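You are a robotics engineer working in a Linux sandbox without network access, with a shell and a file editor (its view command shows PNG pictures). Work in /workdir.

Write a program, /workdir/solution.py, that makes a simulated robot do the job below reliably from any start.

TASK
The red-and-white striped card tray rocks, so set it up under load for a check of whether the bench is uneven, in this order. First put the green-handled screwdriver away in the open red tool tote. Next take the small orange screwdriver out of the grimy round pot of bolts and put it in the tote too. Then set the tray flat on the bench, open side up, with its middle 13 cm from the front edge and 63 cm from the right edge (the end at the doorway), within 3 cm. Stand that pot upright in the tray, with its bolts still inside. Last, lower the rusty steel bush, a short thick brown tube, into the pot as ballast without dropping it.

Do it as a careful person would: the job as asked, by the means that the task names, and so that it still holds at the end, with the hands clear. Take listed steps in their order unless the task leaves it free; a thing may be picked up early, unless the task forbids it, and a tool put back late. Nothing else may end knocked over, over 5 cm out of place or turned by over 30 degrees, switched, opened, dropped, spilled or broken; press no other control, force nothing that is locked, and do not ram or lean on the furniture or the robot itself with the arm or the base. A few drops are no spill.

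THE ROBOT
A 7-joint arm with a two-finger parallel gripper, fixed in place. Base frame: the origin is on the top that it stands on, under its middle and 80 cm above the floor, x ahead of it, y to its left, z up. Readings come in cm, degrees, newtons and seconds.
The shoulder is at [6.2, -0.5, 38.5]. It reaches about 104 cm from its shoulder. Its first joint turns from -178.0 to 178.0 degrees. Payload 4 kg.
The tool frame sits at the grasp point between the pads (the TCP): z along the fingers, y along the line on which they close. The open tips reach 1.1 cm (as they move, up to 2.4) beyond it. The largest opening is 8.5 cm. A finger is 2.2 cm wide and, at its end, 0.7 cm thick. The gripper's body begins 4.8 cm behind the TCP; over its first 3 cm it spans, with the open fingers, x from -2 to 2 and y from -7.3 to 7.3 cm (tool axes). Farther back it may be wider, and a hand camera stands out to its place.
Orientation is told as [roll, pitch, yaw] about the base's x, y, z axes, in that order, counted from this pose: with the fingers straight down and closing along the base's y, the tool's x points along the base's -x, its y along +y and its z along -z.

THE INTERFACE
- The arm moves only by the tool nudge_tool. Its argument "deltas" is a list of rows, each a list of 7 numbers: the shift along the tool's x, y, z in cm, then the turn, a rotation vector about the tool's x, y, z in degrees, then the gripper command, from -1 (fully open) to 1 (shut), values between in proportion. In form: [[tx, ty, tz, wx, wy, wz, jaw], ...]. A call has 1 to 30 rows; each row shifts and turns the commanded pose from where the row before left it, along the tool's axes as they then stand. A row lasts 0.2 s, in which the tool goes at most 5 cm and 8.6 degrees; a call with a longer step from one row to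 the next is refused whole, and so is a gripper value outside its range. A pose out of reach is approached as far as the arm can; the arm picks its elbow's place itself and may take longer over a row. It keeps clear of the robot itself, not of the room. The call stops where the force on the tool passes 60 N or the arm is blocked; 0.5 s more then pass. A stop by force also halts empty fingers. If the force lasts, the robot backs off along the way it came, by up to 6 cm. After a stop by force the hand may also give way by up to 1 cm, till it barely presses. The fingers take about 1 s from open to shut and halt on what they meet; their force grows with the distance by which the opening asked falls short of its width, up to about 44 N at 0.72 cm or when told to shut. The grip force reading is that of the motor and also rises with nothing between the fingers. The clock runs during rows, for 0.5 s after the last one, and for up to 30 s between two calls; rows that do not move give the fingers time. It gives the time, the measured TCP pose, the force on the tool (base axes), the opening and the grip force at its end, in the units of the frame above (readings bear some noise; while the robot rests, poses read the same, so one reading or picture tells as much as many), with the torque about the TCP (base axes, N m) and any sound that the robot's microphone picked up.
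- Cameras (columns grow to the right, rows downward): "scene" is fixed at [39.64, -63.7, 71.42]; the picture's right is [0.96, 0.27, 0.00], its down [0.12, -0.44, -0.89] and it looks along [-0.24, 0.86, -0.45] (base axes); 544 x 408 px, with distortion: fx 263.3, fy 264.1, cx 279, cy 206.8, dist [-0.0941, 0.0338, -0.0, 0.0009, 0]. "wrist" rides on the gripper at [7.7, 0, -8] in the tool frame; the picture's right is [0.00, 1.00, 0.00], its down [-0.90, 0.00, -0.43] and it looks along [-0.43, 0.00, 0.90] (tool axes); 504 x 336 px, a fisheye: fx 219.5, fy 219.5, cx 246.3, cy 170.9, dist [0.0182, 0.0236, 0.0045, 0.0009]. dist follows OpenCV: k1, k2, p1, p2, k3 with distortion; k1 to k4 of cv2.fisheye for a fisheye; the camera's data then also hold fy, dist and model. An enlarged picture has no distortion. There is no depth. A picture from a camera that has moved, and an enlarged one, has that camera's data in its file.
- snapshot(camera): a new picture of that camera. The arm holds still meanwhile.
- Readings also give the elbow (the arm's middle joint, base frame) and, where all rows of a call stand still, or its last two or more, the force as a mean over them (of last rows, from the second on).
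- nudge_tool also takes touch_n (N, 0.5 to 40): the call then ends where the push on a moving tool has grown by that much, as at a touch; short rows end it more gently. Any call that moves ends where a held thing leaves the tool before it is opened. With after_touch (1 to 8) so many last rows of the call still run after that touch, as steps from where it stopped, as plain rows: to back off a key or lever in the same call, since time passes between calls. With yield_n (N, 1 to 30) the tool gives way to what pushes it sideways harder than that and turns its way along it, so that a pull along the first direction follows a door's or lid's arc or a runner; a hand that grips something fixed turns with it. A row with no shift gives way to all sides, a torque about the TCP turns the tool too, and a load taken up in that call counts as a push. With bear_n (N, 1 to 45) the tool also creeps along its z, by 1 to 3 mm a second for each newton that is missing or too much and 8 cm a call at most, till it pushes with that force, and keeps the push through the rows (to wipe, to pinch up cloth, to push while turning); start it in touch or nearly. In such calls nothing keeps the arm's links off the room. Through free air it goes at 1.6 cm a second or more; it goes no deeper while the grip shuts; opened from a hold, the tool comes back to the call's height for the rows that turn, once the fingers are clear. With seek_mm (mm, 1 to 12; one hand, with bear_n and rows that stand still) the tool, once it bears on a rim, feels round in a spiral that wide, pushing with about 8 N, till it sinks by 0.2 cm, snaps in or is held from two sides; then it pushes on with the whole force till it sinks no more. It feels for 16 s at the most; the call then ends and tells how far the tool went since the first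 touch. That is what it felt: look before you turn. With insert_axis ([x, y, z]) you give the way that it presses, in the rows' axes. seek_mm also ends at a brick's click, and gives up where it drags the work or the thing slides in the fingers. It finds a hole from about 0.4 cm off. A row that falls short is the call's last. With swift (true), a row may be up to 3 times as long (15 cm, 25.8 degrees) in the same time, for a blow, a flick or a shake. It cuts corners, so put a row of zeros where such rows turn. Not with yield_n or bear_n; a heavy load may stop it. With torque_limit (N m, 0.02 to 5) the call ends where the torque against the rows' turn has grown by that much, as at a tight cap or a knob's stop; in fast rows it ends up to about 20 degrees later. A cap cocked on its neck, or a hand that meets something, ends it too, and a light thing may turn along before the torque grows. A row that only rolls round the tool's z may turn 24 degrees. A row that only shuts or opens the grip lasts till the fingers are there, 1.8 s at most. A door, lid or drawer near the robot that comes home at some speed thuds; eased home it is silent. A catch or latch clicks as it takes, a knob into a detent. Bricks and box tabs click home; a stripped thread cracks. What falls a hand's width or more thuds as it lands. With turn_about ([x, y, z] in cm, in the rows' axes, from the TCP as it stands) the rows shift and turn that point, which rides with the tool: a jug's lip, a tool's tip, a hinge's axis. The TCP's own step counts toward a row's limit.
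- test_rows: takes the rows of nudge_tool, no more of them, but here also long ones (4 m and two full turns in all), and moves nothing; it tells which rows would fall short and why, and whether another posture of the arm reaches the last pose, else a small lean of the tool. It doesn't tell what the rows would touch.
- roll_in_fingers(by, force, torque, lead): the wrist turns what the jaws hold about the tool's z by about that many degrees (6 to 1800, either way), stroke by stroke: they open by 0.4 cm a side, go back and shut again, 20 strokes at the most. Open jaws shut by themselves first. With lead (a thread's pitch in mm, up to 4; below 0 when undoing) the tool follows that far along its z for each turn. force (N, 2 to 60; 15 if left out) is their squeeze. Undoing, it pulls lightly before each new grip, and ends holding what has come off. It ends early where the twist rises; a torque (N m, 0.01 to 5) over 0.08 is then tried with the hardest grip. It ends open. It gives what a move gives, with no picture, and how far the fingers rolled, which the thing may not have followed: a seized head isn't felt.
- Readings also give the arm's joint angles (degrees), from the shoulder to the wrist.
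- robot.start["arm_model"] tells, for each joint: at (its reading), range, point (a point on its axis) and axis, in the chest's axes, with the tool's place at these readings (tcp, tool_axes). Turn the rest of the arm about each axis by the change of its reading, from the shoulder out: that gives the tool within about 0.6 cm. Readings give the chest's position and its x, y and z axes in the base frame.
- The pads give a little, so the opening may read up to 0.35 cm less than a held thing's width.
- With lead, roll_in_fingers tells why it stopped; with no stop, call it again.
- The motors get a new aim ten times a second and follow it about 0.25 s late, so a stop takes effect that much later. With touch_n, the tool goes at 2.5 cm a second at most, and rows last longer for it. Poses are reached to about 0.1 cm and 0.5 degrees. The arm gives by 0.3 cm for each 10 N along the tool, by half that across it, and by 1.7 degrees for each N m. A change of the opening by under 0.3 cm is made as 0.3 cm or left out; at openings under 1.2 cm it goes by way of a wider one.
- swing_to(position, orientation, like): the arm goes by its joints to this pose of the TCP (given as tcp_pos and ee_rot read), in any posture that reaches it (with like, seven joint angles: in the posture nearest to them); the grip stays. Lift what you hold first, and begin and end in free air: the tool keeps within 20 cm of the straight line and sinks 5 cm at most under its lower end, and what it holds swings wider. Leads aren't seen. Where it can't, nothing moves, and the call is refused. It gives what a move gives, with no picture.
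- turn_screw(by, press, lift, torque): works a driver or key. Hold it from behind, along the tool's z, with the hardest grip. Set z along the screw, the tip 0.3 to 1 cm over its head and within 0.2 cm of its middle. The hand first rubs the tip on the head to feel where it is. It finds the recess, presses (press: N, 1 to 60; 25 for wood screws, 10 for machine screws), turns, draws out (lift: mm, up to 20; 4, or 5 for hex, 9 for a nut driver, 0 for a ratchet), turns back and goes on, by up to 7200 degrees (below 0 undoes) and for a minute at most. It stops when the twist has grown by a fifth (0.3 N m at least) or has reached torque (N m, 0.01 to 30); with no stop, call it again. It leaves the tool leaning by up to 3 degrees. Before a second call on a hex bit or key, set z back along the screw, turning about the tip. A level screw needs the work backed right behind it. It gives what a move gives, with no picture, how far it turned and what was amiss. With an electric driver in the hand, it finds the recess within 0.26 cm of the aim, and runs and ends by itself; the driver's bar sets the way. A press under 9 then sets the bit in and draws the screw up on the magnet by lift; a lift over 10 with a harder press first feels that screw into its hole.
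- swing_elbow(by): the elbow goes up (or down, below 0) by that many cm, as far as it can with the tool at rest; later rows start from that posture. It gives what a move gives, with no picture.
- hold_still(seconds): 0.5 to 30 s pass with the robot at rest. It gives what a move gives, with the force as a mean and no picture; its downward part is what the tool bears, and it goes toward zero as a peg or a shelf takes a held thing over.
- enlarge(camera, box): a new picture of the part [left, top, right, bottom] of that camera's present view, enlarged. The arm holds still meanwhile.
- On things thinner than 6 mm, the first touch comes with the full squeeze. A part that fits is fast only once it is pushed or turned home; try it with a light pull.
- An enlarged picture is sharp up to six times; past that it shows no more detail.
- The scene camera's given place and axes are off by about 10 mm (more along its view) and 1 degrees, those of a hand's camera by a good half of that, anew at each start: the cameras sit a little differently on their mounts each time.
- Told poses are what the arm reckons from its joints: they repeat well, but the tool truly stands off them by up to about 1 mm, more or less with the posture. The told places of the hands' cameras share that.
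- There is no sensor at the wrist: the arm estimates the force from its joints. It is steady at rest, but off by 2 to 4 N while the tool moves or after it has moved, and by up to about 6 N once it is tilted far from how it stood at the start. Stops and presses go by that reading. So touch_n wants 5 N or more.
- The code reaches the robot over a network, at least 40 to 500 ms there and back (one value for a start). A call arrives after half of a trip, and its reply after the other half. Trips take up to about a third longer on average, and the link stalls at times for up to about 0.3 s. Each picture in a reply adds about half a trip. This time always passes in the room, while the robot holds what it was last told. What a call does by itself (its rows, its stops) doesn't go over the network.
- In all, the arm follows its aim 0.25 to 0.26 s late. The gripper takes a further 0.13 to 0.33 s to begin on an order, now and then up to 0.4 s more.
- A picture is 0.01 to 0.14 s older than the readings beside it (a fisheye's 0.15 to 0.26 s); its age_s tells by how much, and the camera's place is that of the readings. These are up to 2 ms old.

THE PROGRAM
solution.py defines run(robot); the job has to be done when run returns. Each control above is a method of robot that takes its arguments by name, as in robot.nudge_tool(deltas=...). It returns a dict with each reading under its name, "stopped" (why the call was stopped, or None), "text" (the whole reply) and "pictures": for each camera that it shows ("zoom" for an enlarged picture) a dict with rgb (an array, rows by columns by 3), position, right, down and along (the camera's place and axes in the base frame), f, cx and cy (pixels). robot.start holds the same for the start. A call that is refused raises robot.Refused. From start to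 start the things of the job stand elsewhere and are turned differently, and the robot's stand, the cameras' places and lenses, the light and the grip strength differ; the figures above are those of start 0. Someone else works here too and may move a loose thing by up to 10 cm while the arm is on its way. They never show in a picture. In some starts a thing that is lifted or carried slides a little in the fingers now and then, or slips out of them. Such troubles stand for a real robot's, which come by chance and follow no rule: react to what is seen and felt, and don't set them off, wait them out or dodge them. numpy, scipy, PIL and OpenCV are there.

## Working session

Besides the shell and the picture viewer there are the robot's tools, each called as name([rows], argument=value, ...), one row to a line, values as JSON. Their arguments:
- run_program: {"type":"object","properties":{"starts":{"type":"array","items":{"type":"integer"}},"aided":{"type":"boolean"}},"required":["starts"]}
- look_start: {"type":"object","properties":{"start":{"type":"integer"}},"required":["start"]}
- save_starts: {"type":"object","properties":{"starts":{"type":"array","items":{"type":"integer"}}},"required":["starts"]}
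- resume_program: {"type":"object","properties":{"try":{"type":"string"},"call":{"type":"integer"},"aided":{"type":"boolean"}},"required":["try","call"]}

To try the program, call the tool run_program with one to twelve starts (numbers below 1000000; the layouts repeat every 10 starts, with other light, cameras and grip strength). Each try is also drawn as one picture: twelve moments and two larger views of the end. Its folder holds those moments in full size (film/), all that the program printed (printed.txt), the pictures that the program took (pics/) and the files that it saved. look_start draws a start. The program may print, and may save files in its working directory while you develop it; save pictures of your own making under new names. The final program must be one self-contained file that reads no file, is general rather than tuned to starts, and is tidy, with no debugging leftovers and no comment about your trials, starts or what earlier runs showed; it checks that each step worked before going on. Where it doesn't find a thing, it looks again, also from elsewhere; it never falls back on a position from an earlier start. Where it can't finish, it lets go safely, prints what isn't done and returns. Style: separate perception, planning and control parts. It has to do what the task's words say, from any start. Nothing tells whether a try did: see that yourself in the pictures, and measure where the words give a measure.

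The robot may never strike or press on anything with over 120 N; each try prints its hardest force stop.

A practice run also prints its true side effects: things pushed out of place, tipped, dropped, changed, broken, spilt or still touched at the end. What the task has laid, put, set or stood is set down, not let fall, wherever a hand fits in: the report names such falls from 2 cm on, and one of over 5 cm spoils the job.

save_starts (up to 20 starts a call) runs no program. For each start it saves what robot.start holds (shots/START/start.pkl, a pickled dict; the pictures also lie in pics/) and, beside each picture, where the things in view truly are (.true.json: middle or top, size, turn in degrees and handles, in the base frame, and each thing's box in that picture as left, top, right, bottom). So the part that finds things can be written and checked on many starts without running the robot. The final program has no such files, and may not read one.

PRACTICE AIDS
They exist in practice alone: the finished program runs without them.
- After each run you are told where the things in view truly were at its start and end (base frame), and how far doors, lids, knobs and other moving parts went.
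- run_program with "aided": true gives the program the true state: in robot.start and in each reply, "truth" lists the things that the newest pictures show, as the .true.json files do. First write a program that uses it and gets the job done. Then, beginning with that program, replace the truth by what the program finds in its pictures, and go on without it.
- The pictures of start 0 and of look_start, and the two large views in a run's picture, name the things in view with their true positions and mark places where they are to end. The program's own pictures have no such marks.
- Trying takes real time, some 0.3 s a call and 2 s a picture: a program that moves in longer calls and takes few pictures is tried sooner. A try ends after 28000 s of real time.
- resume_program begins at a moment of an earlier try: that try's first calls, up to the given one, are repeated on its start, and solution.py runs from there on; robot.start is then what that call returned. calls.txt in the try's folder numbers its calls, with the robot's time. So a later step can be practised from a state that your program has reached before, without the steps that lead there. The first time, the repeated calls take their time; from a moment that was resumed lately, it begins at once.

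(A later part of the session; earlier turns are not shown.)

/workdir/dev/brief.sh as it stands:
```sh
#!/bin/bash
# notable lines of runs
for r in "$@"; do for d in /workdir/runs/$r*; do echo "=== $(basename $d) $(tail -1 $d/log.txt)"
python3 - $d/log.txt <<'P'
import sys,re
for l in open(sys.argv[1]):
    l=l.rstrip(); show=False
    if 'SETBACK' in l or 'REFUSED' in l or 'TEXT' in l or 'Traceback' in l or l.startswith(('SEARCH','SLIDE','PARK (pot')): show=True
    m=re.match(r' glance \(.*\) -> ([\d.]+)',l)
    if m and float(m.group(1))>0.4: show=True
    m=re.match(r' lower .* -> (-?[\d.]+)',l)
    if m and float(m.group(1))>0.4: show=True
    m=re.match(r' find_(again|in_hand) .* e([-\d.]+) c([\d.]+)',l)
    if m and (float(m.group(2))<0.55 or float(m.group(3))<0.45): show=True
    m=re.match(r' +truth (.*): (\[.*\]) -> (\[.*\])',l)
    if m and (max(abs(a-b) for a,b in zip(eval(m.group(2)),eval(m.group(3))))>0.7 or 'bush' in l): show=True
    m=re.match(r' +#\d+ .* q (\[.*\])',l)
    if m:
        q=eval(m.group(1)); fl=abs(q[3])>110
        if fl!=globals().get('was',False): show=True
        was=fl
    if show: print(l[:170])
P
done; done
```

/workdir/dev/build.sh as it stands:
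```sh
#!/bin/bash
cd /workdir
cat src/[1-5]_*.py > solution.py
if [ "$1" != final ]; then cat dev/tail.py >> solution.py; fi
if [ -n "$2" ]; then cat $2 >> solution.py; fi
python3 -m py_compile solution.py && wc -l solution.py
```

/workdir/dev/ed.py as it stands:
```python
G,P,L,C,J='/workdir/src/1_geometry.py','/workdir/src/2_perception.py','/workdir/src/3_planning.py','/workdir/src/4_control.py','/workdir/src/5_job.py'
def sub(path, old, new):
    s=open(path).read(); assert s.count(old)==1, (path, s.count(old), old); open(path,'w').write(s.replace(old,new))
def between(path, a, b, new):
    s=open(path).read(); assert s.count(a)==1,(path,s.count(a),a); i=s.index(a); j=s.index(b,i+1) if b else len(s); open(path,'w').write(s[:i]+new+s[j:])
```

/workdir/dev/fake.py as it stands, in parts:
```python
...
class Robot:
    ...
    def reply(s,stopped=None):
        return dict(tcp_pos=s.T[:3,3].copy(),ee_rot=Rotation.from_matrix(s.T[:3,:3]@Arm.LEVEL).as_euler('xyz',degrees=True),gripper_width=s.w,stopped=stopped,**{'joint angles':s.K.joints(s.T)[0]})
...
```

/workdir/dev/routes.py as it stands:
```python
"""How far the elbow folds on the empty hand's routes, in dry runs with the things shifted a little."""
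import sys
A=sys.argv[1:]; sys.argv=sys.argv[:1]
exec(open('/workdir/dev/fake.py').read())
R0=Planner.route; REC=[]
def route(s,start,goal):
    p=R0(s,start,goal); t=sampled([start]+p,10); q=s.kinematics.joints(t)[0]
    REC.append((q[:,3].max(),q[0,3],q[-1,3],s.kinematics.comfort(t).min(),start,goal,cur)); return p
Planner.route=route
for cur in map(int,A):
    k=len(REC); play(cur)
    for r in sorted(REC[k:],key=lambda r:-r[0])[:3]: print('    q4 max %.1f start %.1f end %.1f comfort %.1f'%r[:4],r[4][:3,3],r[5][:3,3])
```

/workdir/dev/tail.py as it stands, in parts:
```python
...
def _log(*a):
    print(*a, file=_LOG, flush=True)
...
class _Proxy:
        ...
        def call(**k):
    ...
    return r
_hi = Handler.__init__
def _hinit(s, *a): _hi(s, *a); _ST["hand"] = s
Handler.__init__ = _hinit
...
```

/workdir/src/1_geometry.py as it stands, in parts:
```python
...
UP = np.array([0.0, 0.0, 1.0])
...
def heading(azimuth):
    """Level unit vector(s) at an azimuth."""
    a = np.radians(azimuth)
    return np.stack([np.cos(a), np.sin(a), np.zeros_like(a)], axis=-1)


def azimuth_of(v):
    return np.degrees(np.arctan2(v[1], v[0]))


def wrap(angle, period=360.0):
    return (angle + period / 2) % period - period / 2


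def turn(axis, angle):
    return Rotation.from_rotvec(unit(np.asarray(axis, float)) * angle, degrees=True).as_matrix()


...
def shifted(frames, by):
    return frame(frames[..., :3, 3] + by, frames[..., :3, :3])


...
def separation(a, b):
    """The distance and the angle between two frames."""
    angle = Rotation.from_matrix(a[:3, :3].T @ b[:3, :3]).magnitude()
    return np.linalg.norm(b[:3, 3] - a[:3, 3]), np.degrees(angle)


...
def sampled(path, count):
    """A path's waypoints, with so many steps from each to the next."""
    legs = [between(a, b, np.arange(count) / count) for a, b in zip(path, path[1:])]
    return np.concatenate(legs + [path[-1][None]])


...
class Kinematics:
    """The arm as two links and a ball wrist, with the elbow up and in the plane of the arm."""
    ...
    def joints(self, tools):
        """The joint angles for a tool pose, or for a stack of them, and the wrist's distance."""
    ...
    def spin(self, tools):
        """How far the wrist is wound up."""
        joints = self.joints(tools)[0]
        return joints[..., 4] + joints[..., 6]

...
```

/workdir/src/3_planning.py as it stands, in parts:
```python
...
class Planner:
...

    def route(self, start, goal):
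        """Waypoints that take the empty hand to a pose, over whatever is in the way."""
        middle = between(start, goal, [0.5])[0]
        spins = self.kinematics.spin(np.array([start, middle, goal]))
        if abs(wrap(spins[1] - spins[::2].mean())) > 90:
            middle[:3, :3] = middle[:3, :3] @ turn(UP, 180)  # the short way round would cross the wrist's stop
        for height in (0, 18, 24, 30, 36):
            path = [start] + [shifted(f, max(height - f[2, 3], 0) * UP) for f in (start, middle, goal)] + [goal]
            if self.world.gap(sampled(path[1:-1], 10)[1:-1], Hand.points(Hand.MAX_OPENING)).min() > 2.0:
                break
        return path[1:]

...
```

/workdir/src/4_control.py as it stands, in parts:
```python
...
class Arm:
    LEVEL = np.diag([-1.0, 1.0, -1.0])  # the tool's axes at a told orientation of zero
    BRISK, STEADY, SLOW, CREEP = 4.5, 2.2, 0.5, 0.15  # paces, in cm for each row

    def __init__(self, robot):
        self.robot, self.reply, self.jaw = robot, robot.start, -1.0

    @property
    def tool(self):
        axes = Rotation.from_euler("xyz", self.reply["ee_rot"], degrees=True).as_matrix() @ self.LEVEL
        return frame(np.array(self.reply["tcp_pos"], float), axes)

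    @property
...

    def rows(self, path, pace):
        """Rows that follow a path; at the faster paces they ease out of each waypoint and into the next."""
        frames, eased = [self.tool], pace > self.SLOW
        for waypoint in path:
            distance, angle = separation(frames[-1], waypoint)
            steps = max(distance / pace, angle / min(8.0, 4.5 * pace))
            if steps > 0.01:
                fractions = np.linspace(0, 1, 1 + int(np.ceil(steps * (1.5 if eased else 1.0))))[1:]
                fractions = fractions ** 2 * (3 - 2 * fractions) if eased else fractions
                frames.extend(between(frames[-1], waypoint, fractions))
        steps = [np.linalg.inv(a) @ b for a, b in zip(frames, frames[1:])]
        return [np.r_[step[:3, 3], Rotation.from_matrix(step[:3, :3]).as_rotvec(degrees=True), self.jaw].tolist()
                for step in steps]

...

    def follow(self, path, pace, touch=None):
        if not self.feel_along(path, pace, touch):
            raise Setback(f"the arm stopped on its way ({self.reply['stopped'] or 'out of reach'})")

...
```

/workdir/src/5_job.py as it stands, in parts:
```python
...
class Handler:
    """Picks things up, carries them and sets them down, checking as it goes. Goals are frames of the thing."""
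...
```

```bash
cd /workdir; python3 - <<'E'
exec(open('/workdir/dev/ed.py').read())
between(L,"    def route(self, start, goal):","        for height in (0, 18, 24, 30, 36):",'''    def halfway(self, start, goal):
        """A tool pose between two others, by which neither the wrist nor the elbow runs into its stop."""
        middle = between(start, goal, [0.5])[0]
        spins = self.kinematics.spin(np.array([start, middle, goal]))
        if abs(wrap(spins[1] - spins[::2].mean())) > 90:
            middle[:3, :3] = middle[:3, :3] @ turn(UP, 180)  # the long way round
        for _ in range(6):
            folds = self.kinematics.joints(sampled([start, middle, goal], 10))[0][:, 3]
            if folds.max() <= max(folds[0], folds[-1], Kinematics.HIGHEST[3] - 3):
                break
            middle = shifted(middle, 1.5 * heading(azimuth_of(middle[:3, 3])))
        return middle

    def route(self, start, goal):
        """Waypoints that take the empty hand to a pose, over whatever is in the way."""
        middle = self.halfway(start, goal)
''')
between(C,"    def rows(self, path, pace):","    def follow(self, path, pace, touch=None):",'''    def paced(self, path, pace):
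        """Tool poses a row apart along a path; at the faster paces they ease out of each waypoint and into the next."""
        frames, eased = [self.tool], pace > self.SLOW
        for waypoint in path:
            distance, angle = separation(frames[-1], waypoint)
            steps = max(distance / pace, angle / min(8.0, 4.5 * pace))
            if steps > 0.01:
                fractions = np.linspace(0, 1, 1 + int(np.ceil(steps * (1.5 if eased else 1.0))))[1:]
                fractions = fractions ** 2 * (3 - 2 * fractions) if eased else fractions
                frames.extend(between(frames[-1], waypoint, fractions))
        return frames

    def rows(self, frames):
        steps = [np.linalg.inv(a) @ b for a, b in zip(frames, frames[1:])]
        return [np.r_[step[:3, 3], Rotation.from_matrix(step[:3, :3]).as_rotvec(degrees=True), self.jaw].tolist()
                for step in steps]

    def feel_along(self, path, pace, touch=None):
        """Follow a path till it ends, or the robot stops or falls short; tells whether it was followed to its end."""
        frames, options = self.paced(path, pace), {"touch_n": touch} if touch else {}
        for first in range(0, len(frames) - 1, self.ROWS):
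            part = frames[first:first + self.ROWS + 1]
            self.reply = self.call("nudge_tool", deltas=self.rows(part), **options)
            if self.reply["stopped"] or np.greater(separation(self.tool, part[-1]), (0.6, 3.0)).any():
                return False
        return True

''')
sub(C,"""  # paces, in cm for each row
""","""  # paces, in cm for each row
    ROWS = 30  # the most in one call
""")
s=open('/workdir/dev/tail.py').read()
s=s.replace("_hi = Handler.__init__\n","""_rows0, _call0 = Arm.rows, Arm.call
def _rows(s, frames):
    _ST["aim"] = frames[-1]; return _rows0(s, frames)
def _feel(s, *a, _f=Arm.feel_along, **k):
    _ST["aim"] = None; return _f(s, *a, **k)
def _call(s, control, **k):
    r = _call0(s, control, **k)
    if control == "nudge_tool" and _ST.get("aim") is not None:
        old, s.reply = s.reply, r; d = separation(s.tool, _ST["aim"]); s.reply = old; _ST["aim"] = None
        if not r["stopped"]: _log(f"      MISS {len(k['deltas'])} {d[0]:.2f} {d[1]:.2f}", "TEXT reach" if "out of reach" in r["text"] else "")
    return r
Arm.rows, Arm.call = _rows, _call
_hi = Handler.__init__
""")
open('/workdir/dev/tail.py','w').write(s)
E
awk 'length>120' src/*.py; python3 dev/routes.py 0 1 2 3 4 5 6 7 8 9 2>&1 | cut -c1-230; dev/build.sh dev
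```

```text
0 bush [-2.5  0.1  4.8] ok  calls 175 pics 47 14s {'bend': (-16.83, 114), 'comfort': (-0.38, 71), 'bench': (0.09, 37), 'hand-pot o': (0.07, 169), 'high-green': (-5.4, 29), 'high-orang': (-6.0, 60), 'high-pot o': (-0.3, 137)}
    q4 max 138.3 start 130.0 end 132.2 comfort 4.7 [22.1 20.5 21. ] [24.3 14.6 11. ]
    q4 max 136.9 start 129.1 end 136.9 comfort 5.1 [26.5 14.8 19. ] [27.5 10.5 18.1]
    q4 max 136.9 start 136.9 end 109.2 comfort 5.1 [27.5 10.5 18.1] [45.5 30.  17.6]
1 bush [-2.5  0.1  4.8] ok  calls 150 pics 36 13s {'bend': (-12.1, 89), 'comfort': (-0.16, 71), 'bench': (0.08, 33), 'hand-card ': (0.26, 8), 'hand-pot o': (0.07, 144), 'high-green': (-5.4, 25), 'high-orang': (-5.4, 63), 'high-pot
    q4 max 135.3 start 134.7 end 112.5 comfort 0.5 [39.2  2.6 20.8] [42.4 -2.1 10.5]
    q4 max 134.7 start 107.7 end 134.7 comfort 8.3 [43.2  7.  21.8] [39.2  2.6 20.8]
    q4 max 133.2 start 133.2 end 111.7 comfort 9.8 [38.3 -6.2 18.1] [ 52.9 -10.7  17.5]
2 bush [-2.5  0.1  4.9] ok  calls 161 pics 38 15s {'bend': (-14.62, 98), 'comfort': (-0.3, 78), 'bench': (0.22, 78), 'hand-pot o': (0.1, 155), 'high-green': (-5.4, 32), 'high-orang': (-5.4, 70), 'high-pot o': (-0.3, 122)}
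    q4 max 136.1 start 119.4 end 123.1 comfort 6.9 [19.7 27.6 21.1] [24.1 18.7 10.8]
    q4 max 136.1 start 136.1 end 109.2 comfort 6.9 [26.2 14.5 18.3] [45.5 30.  17.6]
    q4 max 136.1 start 113.8 end 136.1 comfort 6.9 [29.5 18.4 17.6] [26.2 14.5 18.3]
3 bush [-2.5  0.1  4.9] ok  calls 176 pics 47 16s {'bend': (-15.51, 114), 'comfort': (-0.17, 71), 'bench': (0.08, 33), 'hand-card ': (0.26, 8), 'hand-pot o': (0.1, 170), 'high-green': (-5.4, 25), 'high-orang': (-5.4, 63), 'high-po
    q4 max 139.1 start 135.5 end 127.3 comfort 3.9 [30.8 -0.5 21.2] [29.9 -5.7 10.5]
    q4 max 137.7 start 115.3 end 137.7 comfort 5.3 [34.1 -9.6 18.1] [ 27.8 -10.6  18.2]
    q4 max 137.7 start 118.7 end 137.7 comfort 5.3 [33.3 -9.2 18.4] [ 27.8 -10.6  18.2]
4 bush [-2.5  0.1  4.8] ok  calls 175 pics 47 15s {'bend': (-4.69, 114), 'comfort': (-0.3, 71), 'bench': (0.22, 71), 'hand-pot o': (0.1, 169), 'high-green': (-5.4, 25), 'high-orang': (-5.4, 63), 'high-pot o': (-0.3, 134)}
    q4 max 138.2 start 128.1 end 118.2 comfort 4.8 [18.9 29.1 21.5] [24.6 24.9 10.8]
    q4 max 137.6 start 121.3 end 137.1 comfort 5.4 [21.5 26.5 19.3] [25.2 20.5 18.6]
    q4 max 137.1 start 106.1 end 137.1 comfort 5.9 [30.  24.6 17.6] [25.2 20.5 18.6]
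5 bush [-2.5  0.1  4.9] ok  calls 176 pics 47 14s {'bend': (-9.35, 113), 'comfort': (-0.35, 71), 'bench': (0.08, 33), 'hand-orang': (0.05, 72), 'hand-card ': (0.26, 8), 'hand-pot o': (0.1, 170), 'high-green': (-5.7, 25), 'high-ora
    q4 max 139.9 start 136.7 end 125.4 comfort 3.1 [33.   1.8 21.2] [33.2 -3.6 10.5]
    q4 max 136.7 start 124.5 end 136.7 comfort 6.3 [34.   5.5 21.8] [33.   1.8 21.2]
    q4 max 136.3 start 107.2 end 136.3 comfort 6.7 [38.3 -7.8 17.8] [31.2 -8.  18.4]
6 bush [-2.5  0.1  4.9] ok  calls 156 pics 42 15s {'bend': (-12.08, 91), 'comfort': (-0.17, 71), 'bench': (0.08, 33), 'hand-card ': (0.26, 8), 'hand-pot o': (0.1, 150), 'high-green': (-5.42, 24), 'high-orang': (-5.4, 63), 'high-po
    q4 max 135.4 start 108.9 end 135.4 comfort 7.6 [42.9  3.1 21.8] [37.9 -1.1 20.6]
    q4 max 135.4 start 135.4 end 109.0 comfort 7.6 [37.9 -1.1 20.6] [42.1 -6.  10.5]
    q4 max 133.5 start 87.8 end 133.5 comfort 9.5 [ 47.2 -10.2  17.8] [ 37.  -10.1  17.9]
7 bush [-2.5  0.1  4.8] ok  calls 175 pics 47 16s {'bend': (-15.11, 113), 'comfort': (-0.3, 71), 'bench': (0.22, 71), 'hand-pot o': (0.07, 169), 'high-green': (-5.4, 25), 'high-orang': (-5.4, 63), 'high-pot o': (-0.3, 134)}
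    q4 max 137.5 start 128.7 end 131.6 comfort 5.5 [22.3 21.3 21.1] [24.6 15.4 11. ]
    q4 max 136.3 start 115.8 end 136.3 comfort 6.7 [30.6 16.1 18. ] [27.8 11.5 18.1]
    q4 max 136.3 start 136.3 end 109.2 comfort 6.7 [27.8 11.5 18.1] [45.5 30.  17.6]
8 bush [-2.5  0.1  4.8] ok  calls 177 pics 45 14s {'bend': (-14.47, 114), 'comfort': (-1.18, 36), 'bench': (0.21, 74), 'hand-orang': (-0.15, 75), 'hand-pot o': (0.1, 171), 'hand-fixed': (0.23, 70), 'high-green': (-5.4, 28), 'high-
    q4 max 137.8 start 135.4 end 130.1 comfort 5.2 [31.9  4.  21.4] [30.5 -3.  11. ]
    q4 max 137.6 start 109.7 end 137.6 comfort 5.4 [42.8  3.2 19.2] [36.7  6.5 17.9]
    q4 max 137.6 start 137.6 end 103.9 comfort 5.4 [36.7  6.5 17.9] [51.5 -0.6 15. ]
9 bush [-2.5  0.1  4.8] ok  calls 150 pics 38 12s {'bend': (-15.1, 87), 'comfort': (-0.46, 67), 'bench': (0.08, 33), 'hand-orang': (-0.09, 68), 'hand-card ': (0.26, 8), 'hand-pot o': (0.07, 144), 'high-green': (-5.7, 25), 'high-or
    q4 max 136.2 start 91.3 end 136.2 comfort 6.8 [45.7 -9.8 17.8] [35.5 -9.6 17.9]
    q4 max 136.2 start 136.2 end 111.7 comfort 6.8 [35.5 -9.6 17.9] [ 52.9 -10.7  17.5]
    q4 max 134.8 start 120.0 end 134.8 comfort 6.8 [51.   2.9 21.1] [35.3 -4.1 12.2]
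2061 solution.py
```

run_program(starts=[587317,3000,3003,3008], aided=true)

```text
start 587317: the program ran to its end; ended at 549 s after 305 calls; force stops 0; side effects: none; picture: runs/037_start587317/film.png
truly, at the start (base frame, cm): green screwdriver middle [16.2, 23.8, 2.5], turned 135.0 degrees; open red tool tote middle [61.5, 62.9, 9.0], turned 45.0 degrees; small orange screwdriver middle [45.4, 38.2, 3.1], turned 60.0 degrees; striped card tray middle [23.3, 16.8, 1.1], turned 135.0 degrees; bench front strip top [32.5, 33.9, 0.0], turned 45.0 degrees; grimy bolt pot middle [45.3, 38.2, 3.3], turned 45.0 degrees; striped card tray top [23.3, 16.8, 0.2], turned 135.0 degrees; rusty steel bush middle [32.0, 34.9, 3.3], turned 87.0 degrees
truly, at the end (base frame, cm): green screwdriver middle [60.1, 61.6, 1.5], turned 107.0 degrees; open red tool tote middle [61.5, 62.9, 9.0], turned 45.0 degrees; small orange screwdriver middle [54.4, 57.4, 0.9], turned 63.0 degrees; striped card tray middle [32.2, 33.6, 1.0], turned 135.0 degrees; bench front strip top [32.5, 33.9, 0.0], turned 45.0 degrees; grimy bolt pot middle [32.2, 33.2, 3.7], turned 45.0 degrees; striped card tray top [32.2, 33.6, 0.2], turned 135.0 degrees; rusty steel bush middle [30.5, 31.6, 5.6], turned 87.0 degrees; dark bolt middle [31.1, 34.5, 1.6], turned 42.0 degrees; dark bolt middle [31.1, 32.2, 1.5], turned 49.0 degrees; dark bolt middle [32.7, 31.2, 1.6], turned 45.0 degrees; thread tape spool middle [31.5, 59.0, 1.3], turned 55.0 degrees; black knurled idle screw middle [30.0, 66.3, 11.2], turned -57.0 degrees; teal solenoid coil middle [39.4, 67.0, 2.5], turned 10.0 degrees; black-lidded gas reducer middle [23.7, 70.7, 5.8], turned -57.0 degrees; floral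 cloth middle [0.3, 45.3, 0.4], its own corners [[-1.2, 17.6, 0.1], [26.9, 48.1, 0.1], [2.6, 72.3, 0.1], [-26.3, 41.2, 0.1]], 84% lying open
The job is done.

start 3000: the program ran to its end; ended at 560 s after 311 calls; force stops 0; side effects: none; picture: runs/037_start3000/film.png
truly, at the start (base frame, cm): green screwdriver middle [15.9, 23.0, 2.5], turned 135.0 degrees; open red tool tote middle [64.5, 65.7, 9.0], turned 53.0 degrees; small orange screwdriver middle [45.4, 38.2, 3.1], turned 60.0 degrees; striped card tray middle [23.0, 15.9, 1.1], turned 135.0 degrees; bench front strip top [32.5, 33.9, 0.0], turned 45.0 degrees; grimy bolt pot middle [45.3, 38.2, 3.3], turned 45.0 degrees; striped card tray top [23.0, 15.9, 0.2], turned 135.0 degrees; rusty steel bush middle [20.6, 32.7, 3.3], turned 156.0 degrees
truly, at the end (base frame, cm): green screwdriver middle [63.9, 64.6, 1.5], turned 113.0 degrees; open red tool tote middle [64.5, 65.7, 9.0], turned 53.0 degrees; small orange screwdriver middle [57.8, 60.0, 0.9], turned 76.0 degrees; striped card tray middle [32.3, 33.6, 1.0], turned 135.0 degrees; bench front strip top [32.5, 33.9, 0.0], turned 45.0 degrees; grimy bolt pot middle [32.3, 33.3, 3.7], turned 45.0 degrees; striped card tray top [32.3, 33.6, 0.2], turned 135.0 degrees; rusty steel bush middle [30.6, 31.6, 5.6], turned 157.0 degrees; dark bolt middle [31.1, 34.6, 1.6], turned 42.0 degrees; dark bolt middle [31.1, 32.2, 1.5], turned 49.0 degrees; dark bolt middle [32.8, 31.2, 1.6], turned 45.0 degrees; thread tape spool middle [31.5, 59.0, 1.3], turned 55.0 degrees; black knurled idle screw middle [30.0, 66.3, 11.2], turned -57.0 degrees; teal solenoid coil middle [39.4, 67.0, 2.5], turned 10.0 degrees; black-lidded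 gas reducer middle [23.7, 70.7, 5.8], turned -57.0 degrees; floral cloth middle [0.3, 45.3, 0.4], its own corners [[-1.2, 17.6, 0.1], [26.9, 48.1, 0.1], [2.6, 72.3, 0.1], [-26.3, 41.2, 0.1]], 84% lying open
The job is done.

start 3003: the program ran to its end; ended at 539 s after 300 calls; force stops 0; side effects: none; picture: runs/037_start3003/film.png
truly, at the start (base frame, cm): green screwdriver middle [29.9, 5.8, 2.5], turned 90.0 degrees; open red tool tote middle [88.0, 1.0, 9.0], turned 0.0 degrees; small orange screwdriver middle [59.1, -5.0, 3.1], turned 15.0 degrees; striped card tray middle [29.9, -4.2, 1.1], turned 90.0 degrees; bench front strip top [47.0, 1.0, 0.0], turned 0.0 degrees; grimy bolt pot middle [59.0, -5.0, 3.3], turned 0.0 degrees; striped card tray top [29.9, -4.2, 0.2], turned 90.0 degrees; rusty steel bush middle [43.6, -3.7, 3.3], turned 136.0 degrees
truly, at the end (base frame, cm): green screwdriver middle [86.1, 1.0, 1.5], turned 64.0 degrees; open red tool tote middle [88.0, 1.0, 9.0], turned 0.0 degrees; striped card tray middle [47.4, 1.4, 1.0], turned 90.0 degrees; bench front strip top [47.0, 1.0, 0.0], turned 0.0 degrees; grimy bolt pot middle [47.4, 1.5, 3.7], turned -1.0 degrees; striped card tray top [47.4, 1.4, 0.2], turned 90.0 degrees; rusty steel bush middle [44.8, 1.8, 5.5], turned 137.0 degrees; dark bolt middle [46.3, -0.3, 1.7], turned -2.0 degrees; dark bolt middle [47.7, 3.2, 1.7], turned -4.0 degrees; dark bolt middle [46.0, 1.6, 1.5], turned 2.0 degrees; thread tape spool middle [64.0, 19.5, 1.3], turned 10.0 degrees; teal solenoid coil middle [75.2, 19.5, 2.5], turned -35.0 degrees; black-lidded gas reducer middle [66.7, 33.3, 5.8], turned -102.0 degrees; floral cloth middle [32.2, 31.8,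 0.4], its own corners [[11.6, 13.4, 0.1], [53.0, 14.9, 0.1], [53.0, 49.3, 0.1], [10.6, 47.7, 0.1]], 84% lying open
The job is done.

start 3008: the program ran to its end; ended at 630 s after 305 calls; force stops 0; side effects: none; picture: runs/037_start3008/film.png
truly, at the start (base frame, cm): green screwdriver middle [30.5, 8.9, 2.5], turned 90.0 degrees; open red tool tote middle [83.0, 1.0, 9.0], turned 0.0 degrees; small orange screwdriver middle [54.1, -5.0, 3.1], turned 15.0 degrees; striped card tray middle [30.5, -1.1, 1.1], turned 90.0 degrees; bench front strip top [42.0, 1.0, 0.0], turned 0.0 degrees; grimy bolt pot middle [54.0, -5.0, 3.3], turned 0.0 degrees; striped card tray top [30.5, -1.1, 0.2], turned 90.0 degrees; rusty steel bush middle [48.5, 3.7, 3.3], turned 3.0 degrees; dark bolt middle [52.5, -5.0, 1.2], turned 4.0 degrees; dark bolt middle [54.1, -3.3, 1.2], turned -3.0 degrees; dark bolt middle [52.9, -6.8, 1.2], turned 0.0 degrees; black knurled idle screw middle [63.0, 25.7, 11.2], turned -102.0 degrees
truly, at the end (base frame, cm): green screwdriver middle [81.6, 1.1, 1.5], turned 62.0 degrees; open red tool tote middle [83.0, 1.0, 9.0], turned 0.0 degrees; small orange screwdriver middle [75.3, 2.2, 0.9], turned 14.0 degrees; striped card tray middle [42.2, 1.0, 1.0], turned 90.0 degrees; bench front strip top [42.0, 1.0, 0.0], turned 0.0 degrees; grimy bolt pot middle [42.3, 1.1, 3.7], turned 1.0 degrees; striped card tray top [42.2, 1.0, 0.2], turned 90.0 degrees; rusty steel bush middle [39.7, 1.3, 5.5], turned 4.0 degrees; dark bolt middle [41.5, -0.7, 1.6], turned 1.0 degrees; dark bolt middle [42.6, 2.8, 1.7], turned -2.0 degrees; dark bolt middle [41.0, 1.1, 1.5], turned 5.0 degrees; thread tape spool middle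 [59.0, 19.5, 1.3], turned 10.0 degrees; black knurled idle screw middle [63.0, 25.7, 11.2], turned -102.0 degrees; teal solenoid coil middle [70.2, 19.5, 2.5], turned -35.0 degrees; black-lidded gas reducer middle [61.7, 33.3, 5.8], turned -102.0 degrees
The job is done.
```

```bash
cd /workdir; grep -h MISS runs/037*/log.txt | awk '{k=($2==30)?"full":"last"; n[k]++; if($3>d[k])d[k]=$3; if($4>a[k])a[k]=$4} END{for(k in n) print k,n[k],d[k],a[k]}'; grep -h MISS runs/037*/log.txt | sort -k3 -n -r | head -5;  grep -h MISS runs/037*/log.txt | sort -k4 -n -r | head -5; grep -c "TEXT reach" runs/037*/log.txt; dev/brief.sh 037 | cut -c1-160; grep -h " q \[" runs/037*/log.txt | sed 's/.* q \[//; s/\].*//' | awk -F, '{print int($3)}' | sort -n | tail -20 | uniq -c
```

```text
last 514 0.37 1.11
full 8 0.09 0.43
      MISS 6 0.37 0.32 
      MISS 16 0.27 0.38 
      MISS 15 0.26 0.92 
      MISS 3 0.25 0.91 
      MISS 3 0.24 1.11 
      MISS 3 0.24 1.11 
      MISS 15 0.23 1.07 
      MISS 15 0.26 0.92 
      MISS 3 0.25 0.91 
      MISS 3 0.20 0.91 
runs/037_start3000/log.txt:0
runs/037_start3003/log.txt:0
runs/037_start3008/log.txt:0
runs/037_start587317/log.txt:0
=== 037_start3000 real 963 cpu 57
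 glance (green screwdriver) -> 0.76 0.2s
 find_again orange screwdriver v[15] [ 43.14  38.5    4.58  -6.15 122.64   0.  ] e0.54 c0.77 s1.00 ERR [-0.08  0.07  0.08] tyaw 60.0 ttilt 58/123 0.1s
      truth small orange screwdriver: [57.6, 59.6, 1.4] -> [57.9, 60.4, 1.0] yaw 75.0 tilt 88
 find_in_hand steel bush v[27] [34.89 47.06  4.66  0.1  -0.04 -0.22] e0.76 c0.41 s0.71 ERR [-0.01  0.06  0.16] tyaw 157.0 ttilt 0/0 0.2s
=== 037_start3003 real 914 cpu 51
 find_again green screwdriver v[8] [30.02  0.7   2.4  90.03 85.62  0.  ] e0.52 c1.00 s1.00 ERR [0.12 0.33 0.32] tyaw 90.0 ttilt 4/86 0.2s
      truth rusty steel bush: [45.0, 1.7, 5.6] -> [44.8, 1.8, 5.5] yaw 137.0 tilt 3
=== 037_start3008 real 1018 cpu 52
 find_again green screwdriver v[8] [30.33  4.18  2.11 90.23 85.34  0.  ] e0.48 c1.00 s1.00 ERR [-0.19  0.71  0.06] tyaw 90.0 ttilt 4/85 0.2s
 find_again orange screwdriver v[14] [ 52.72  -3.27   4.66 -50.79 123.18   0.  ] e0.47 c0.73 s1.00 ERR [-0.    0.04  0.13] tyaw 15.0 ttilt 58/123 0.1s
 find_in_hand card tray v[32] [30.52 -0.91  1.17 90.3  -0.   -0.35] e0.73 c0.39 s0.51 ERR [-0.09  0.19  0.02] tyaw 90.0 ttilt 0/0 0.3s
 find_in_hand card tray v[33] [41.82  1.16  1.18 89.9  -0.15 -0.1 ] e0.75 c0.39 s0.50 ERR [-0.08  0.15  0.03] tyaw 90.0 ttilt 0/0 0.3s
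      truth rusty steel bush: [39.9, 1.2, 5.6] -> [39.7, 1.3, 5.5] yaw 4.0 tilt 3
=== 037_start587317 real 947 cpu 52
 find_again green screwdriver v[9] [ 19.67  20.15   2.17 134.77  85.18   0.  ] e0.48 c1.00 s1.00 ERR [-0.35  0.2   0.12] tyaw 135.0 ttilt 4/85 0.2s
      1 136
     13 137
      6 138
```

```bash
cd /workdir; awk 'length>120' src/*.py; dev/build.sh final; grep -n -i "start [0-9]\|trial\|debug\|_log\|pickle\|open(\|truth" solution.py; python3 - <<'E'
import ast,re
s=open('/workdir/solution.py').read(); t=ast.parse(s)
names={n.name for n in ast.walk(t) if isinstance(n,(ast.FunctionDef,ast.ClassDef))}|{n.id for n in ast.walk(t) if isinstance(n,ast.Name) and isinstance(n.ctx,ast.Store) and n.id.isupper()}
print('used once only:',[n for n in sorted(names) if len(re.findall(r'\b'+n+r'\b',s))<2])
E
md5sum solution.py; cp solution.py dev/old/final_2.py; cp -r src dev/old/src_g
```

```text
1942 solution.py
used once only: []
a44518dc7d29d2905e864a491fca8ee9  solution.py
```

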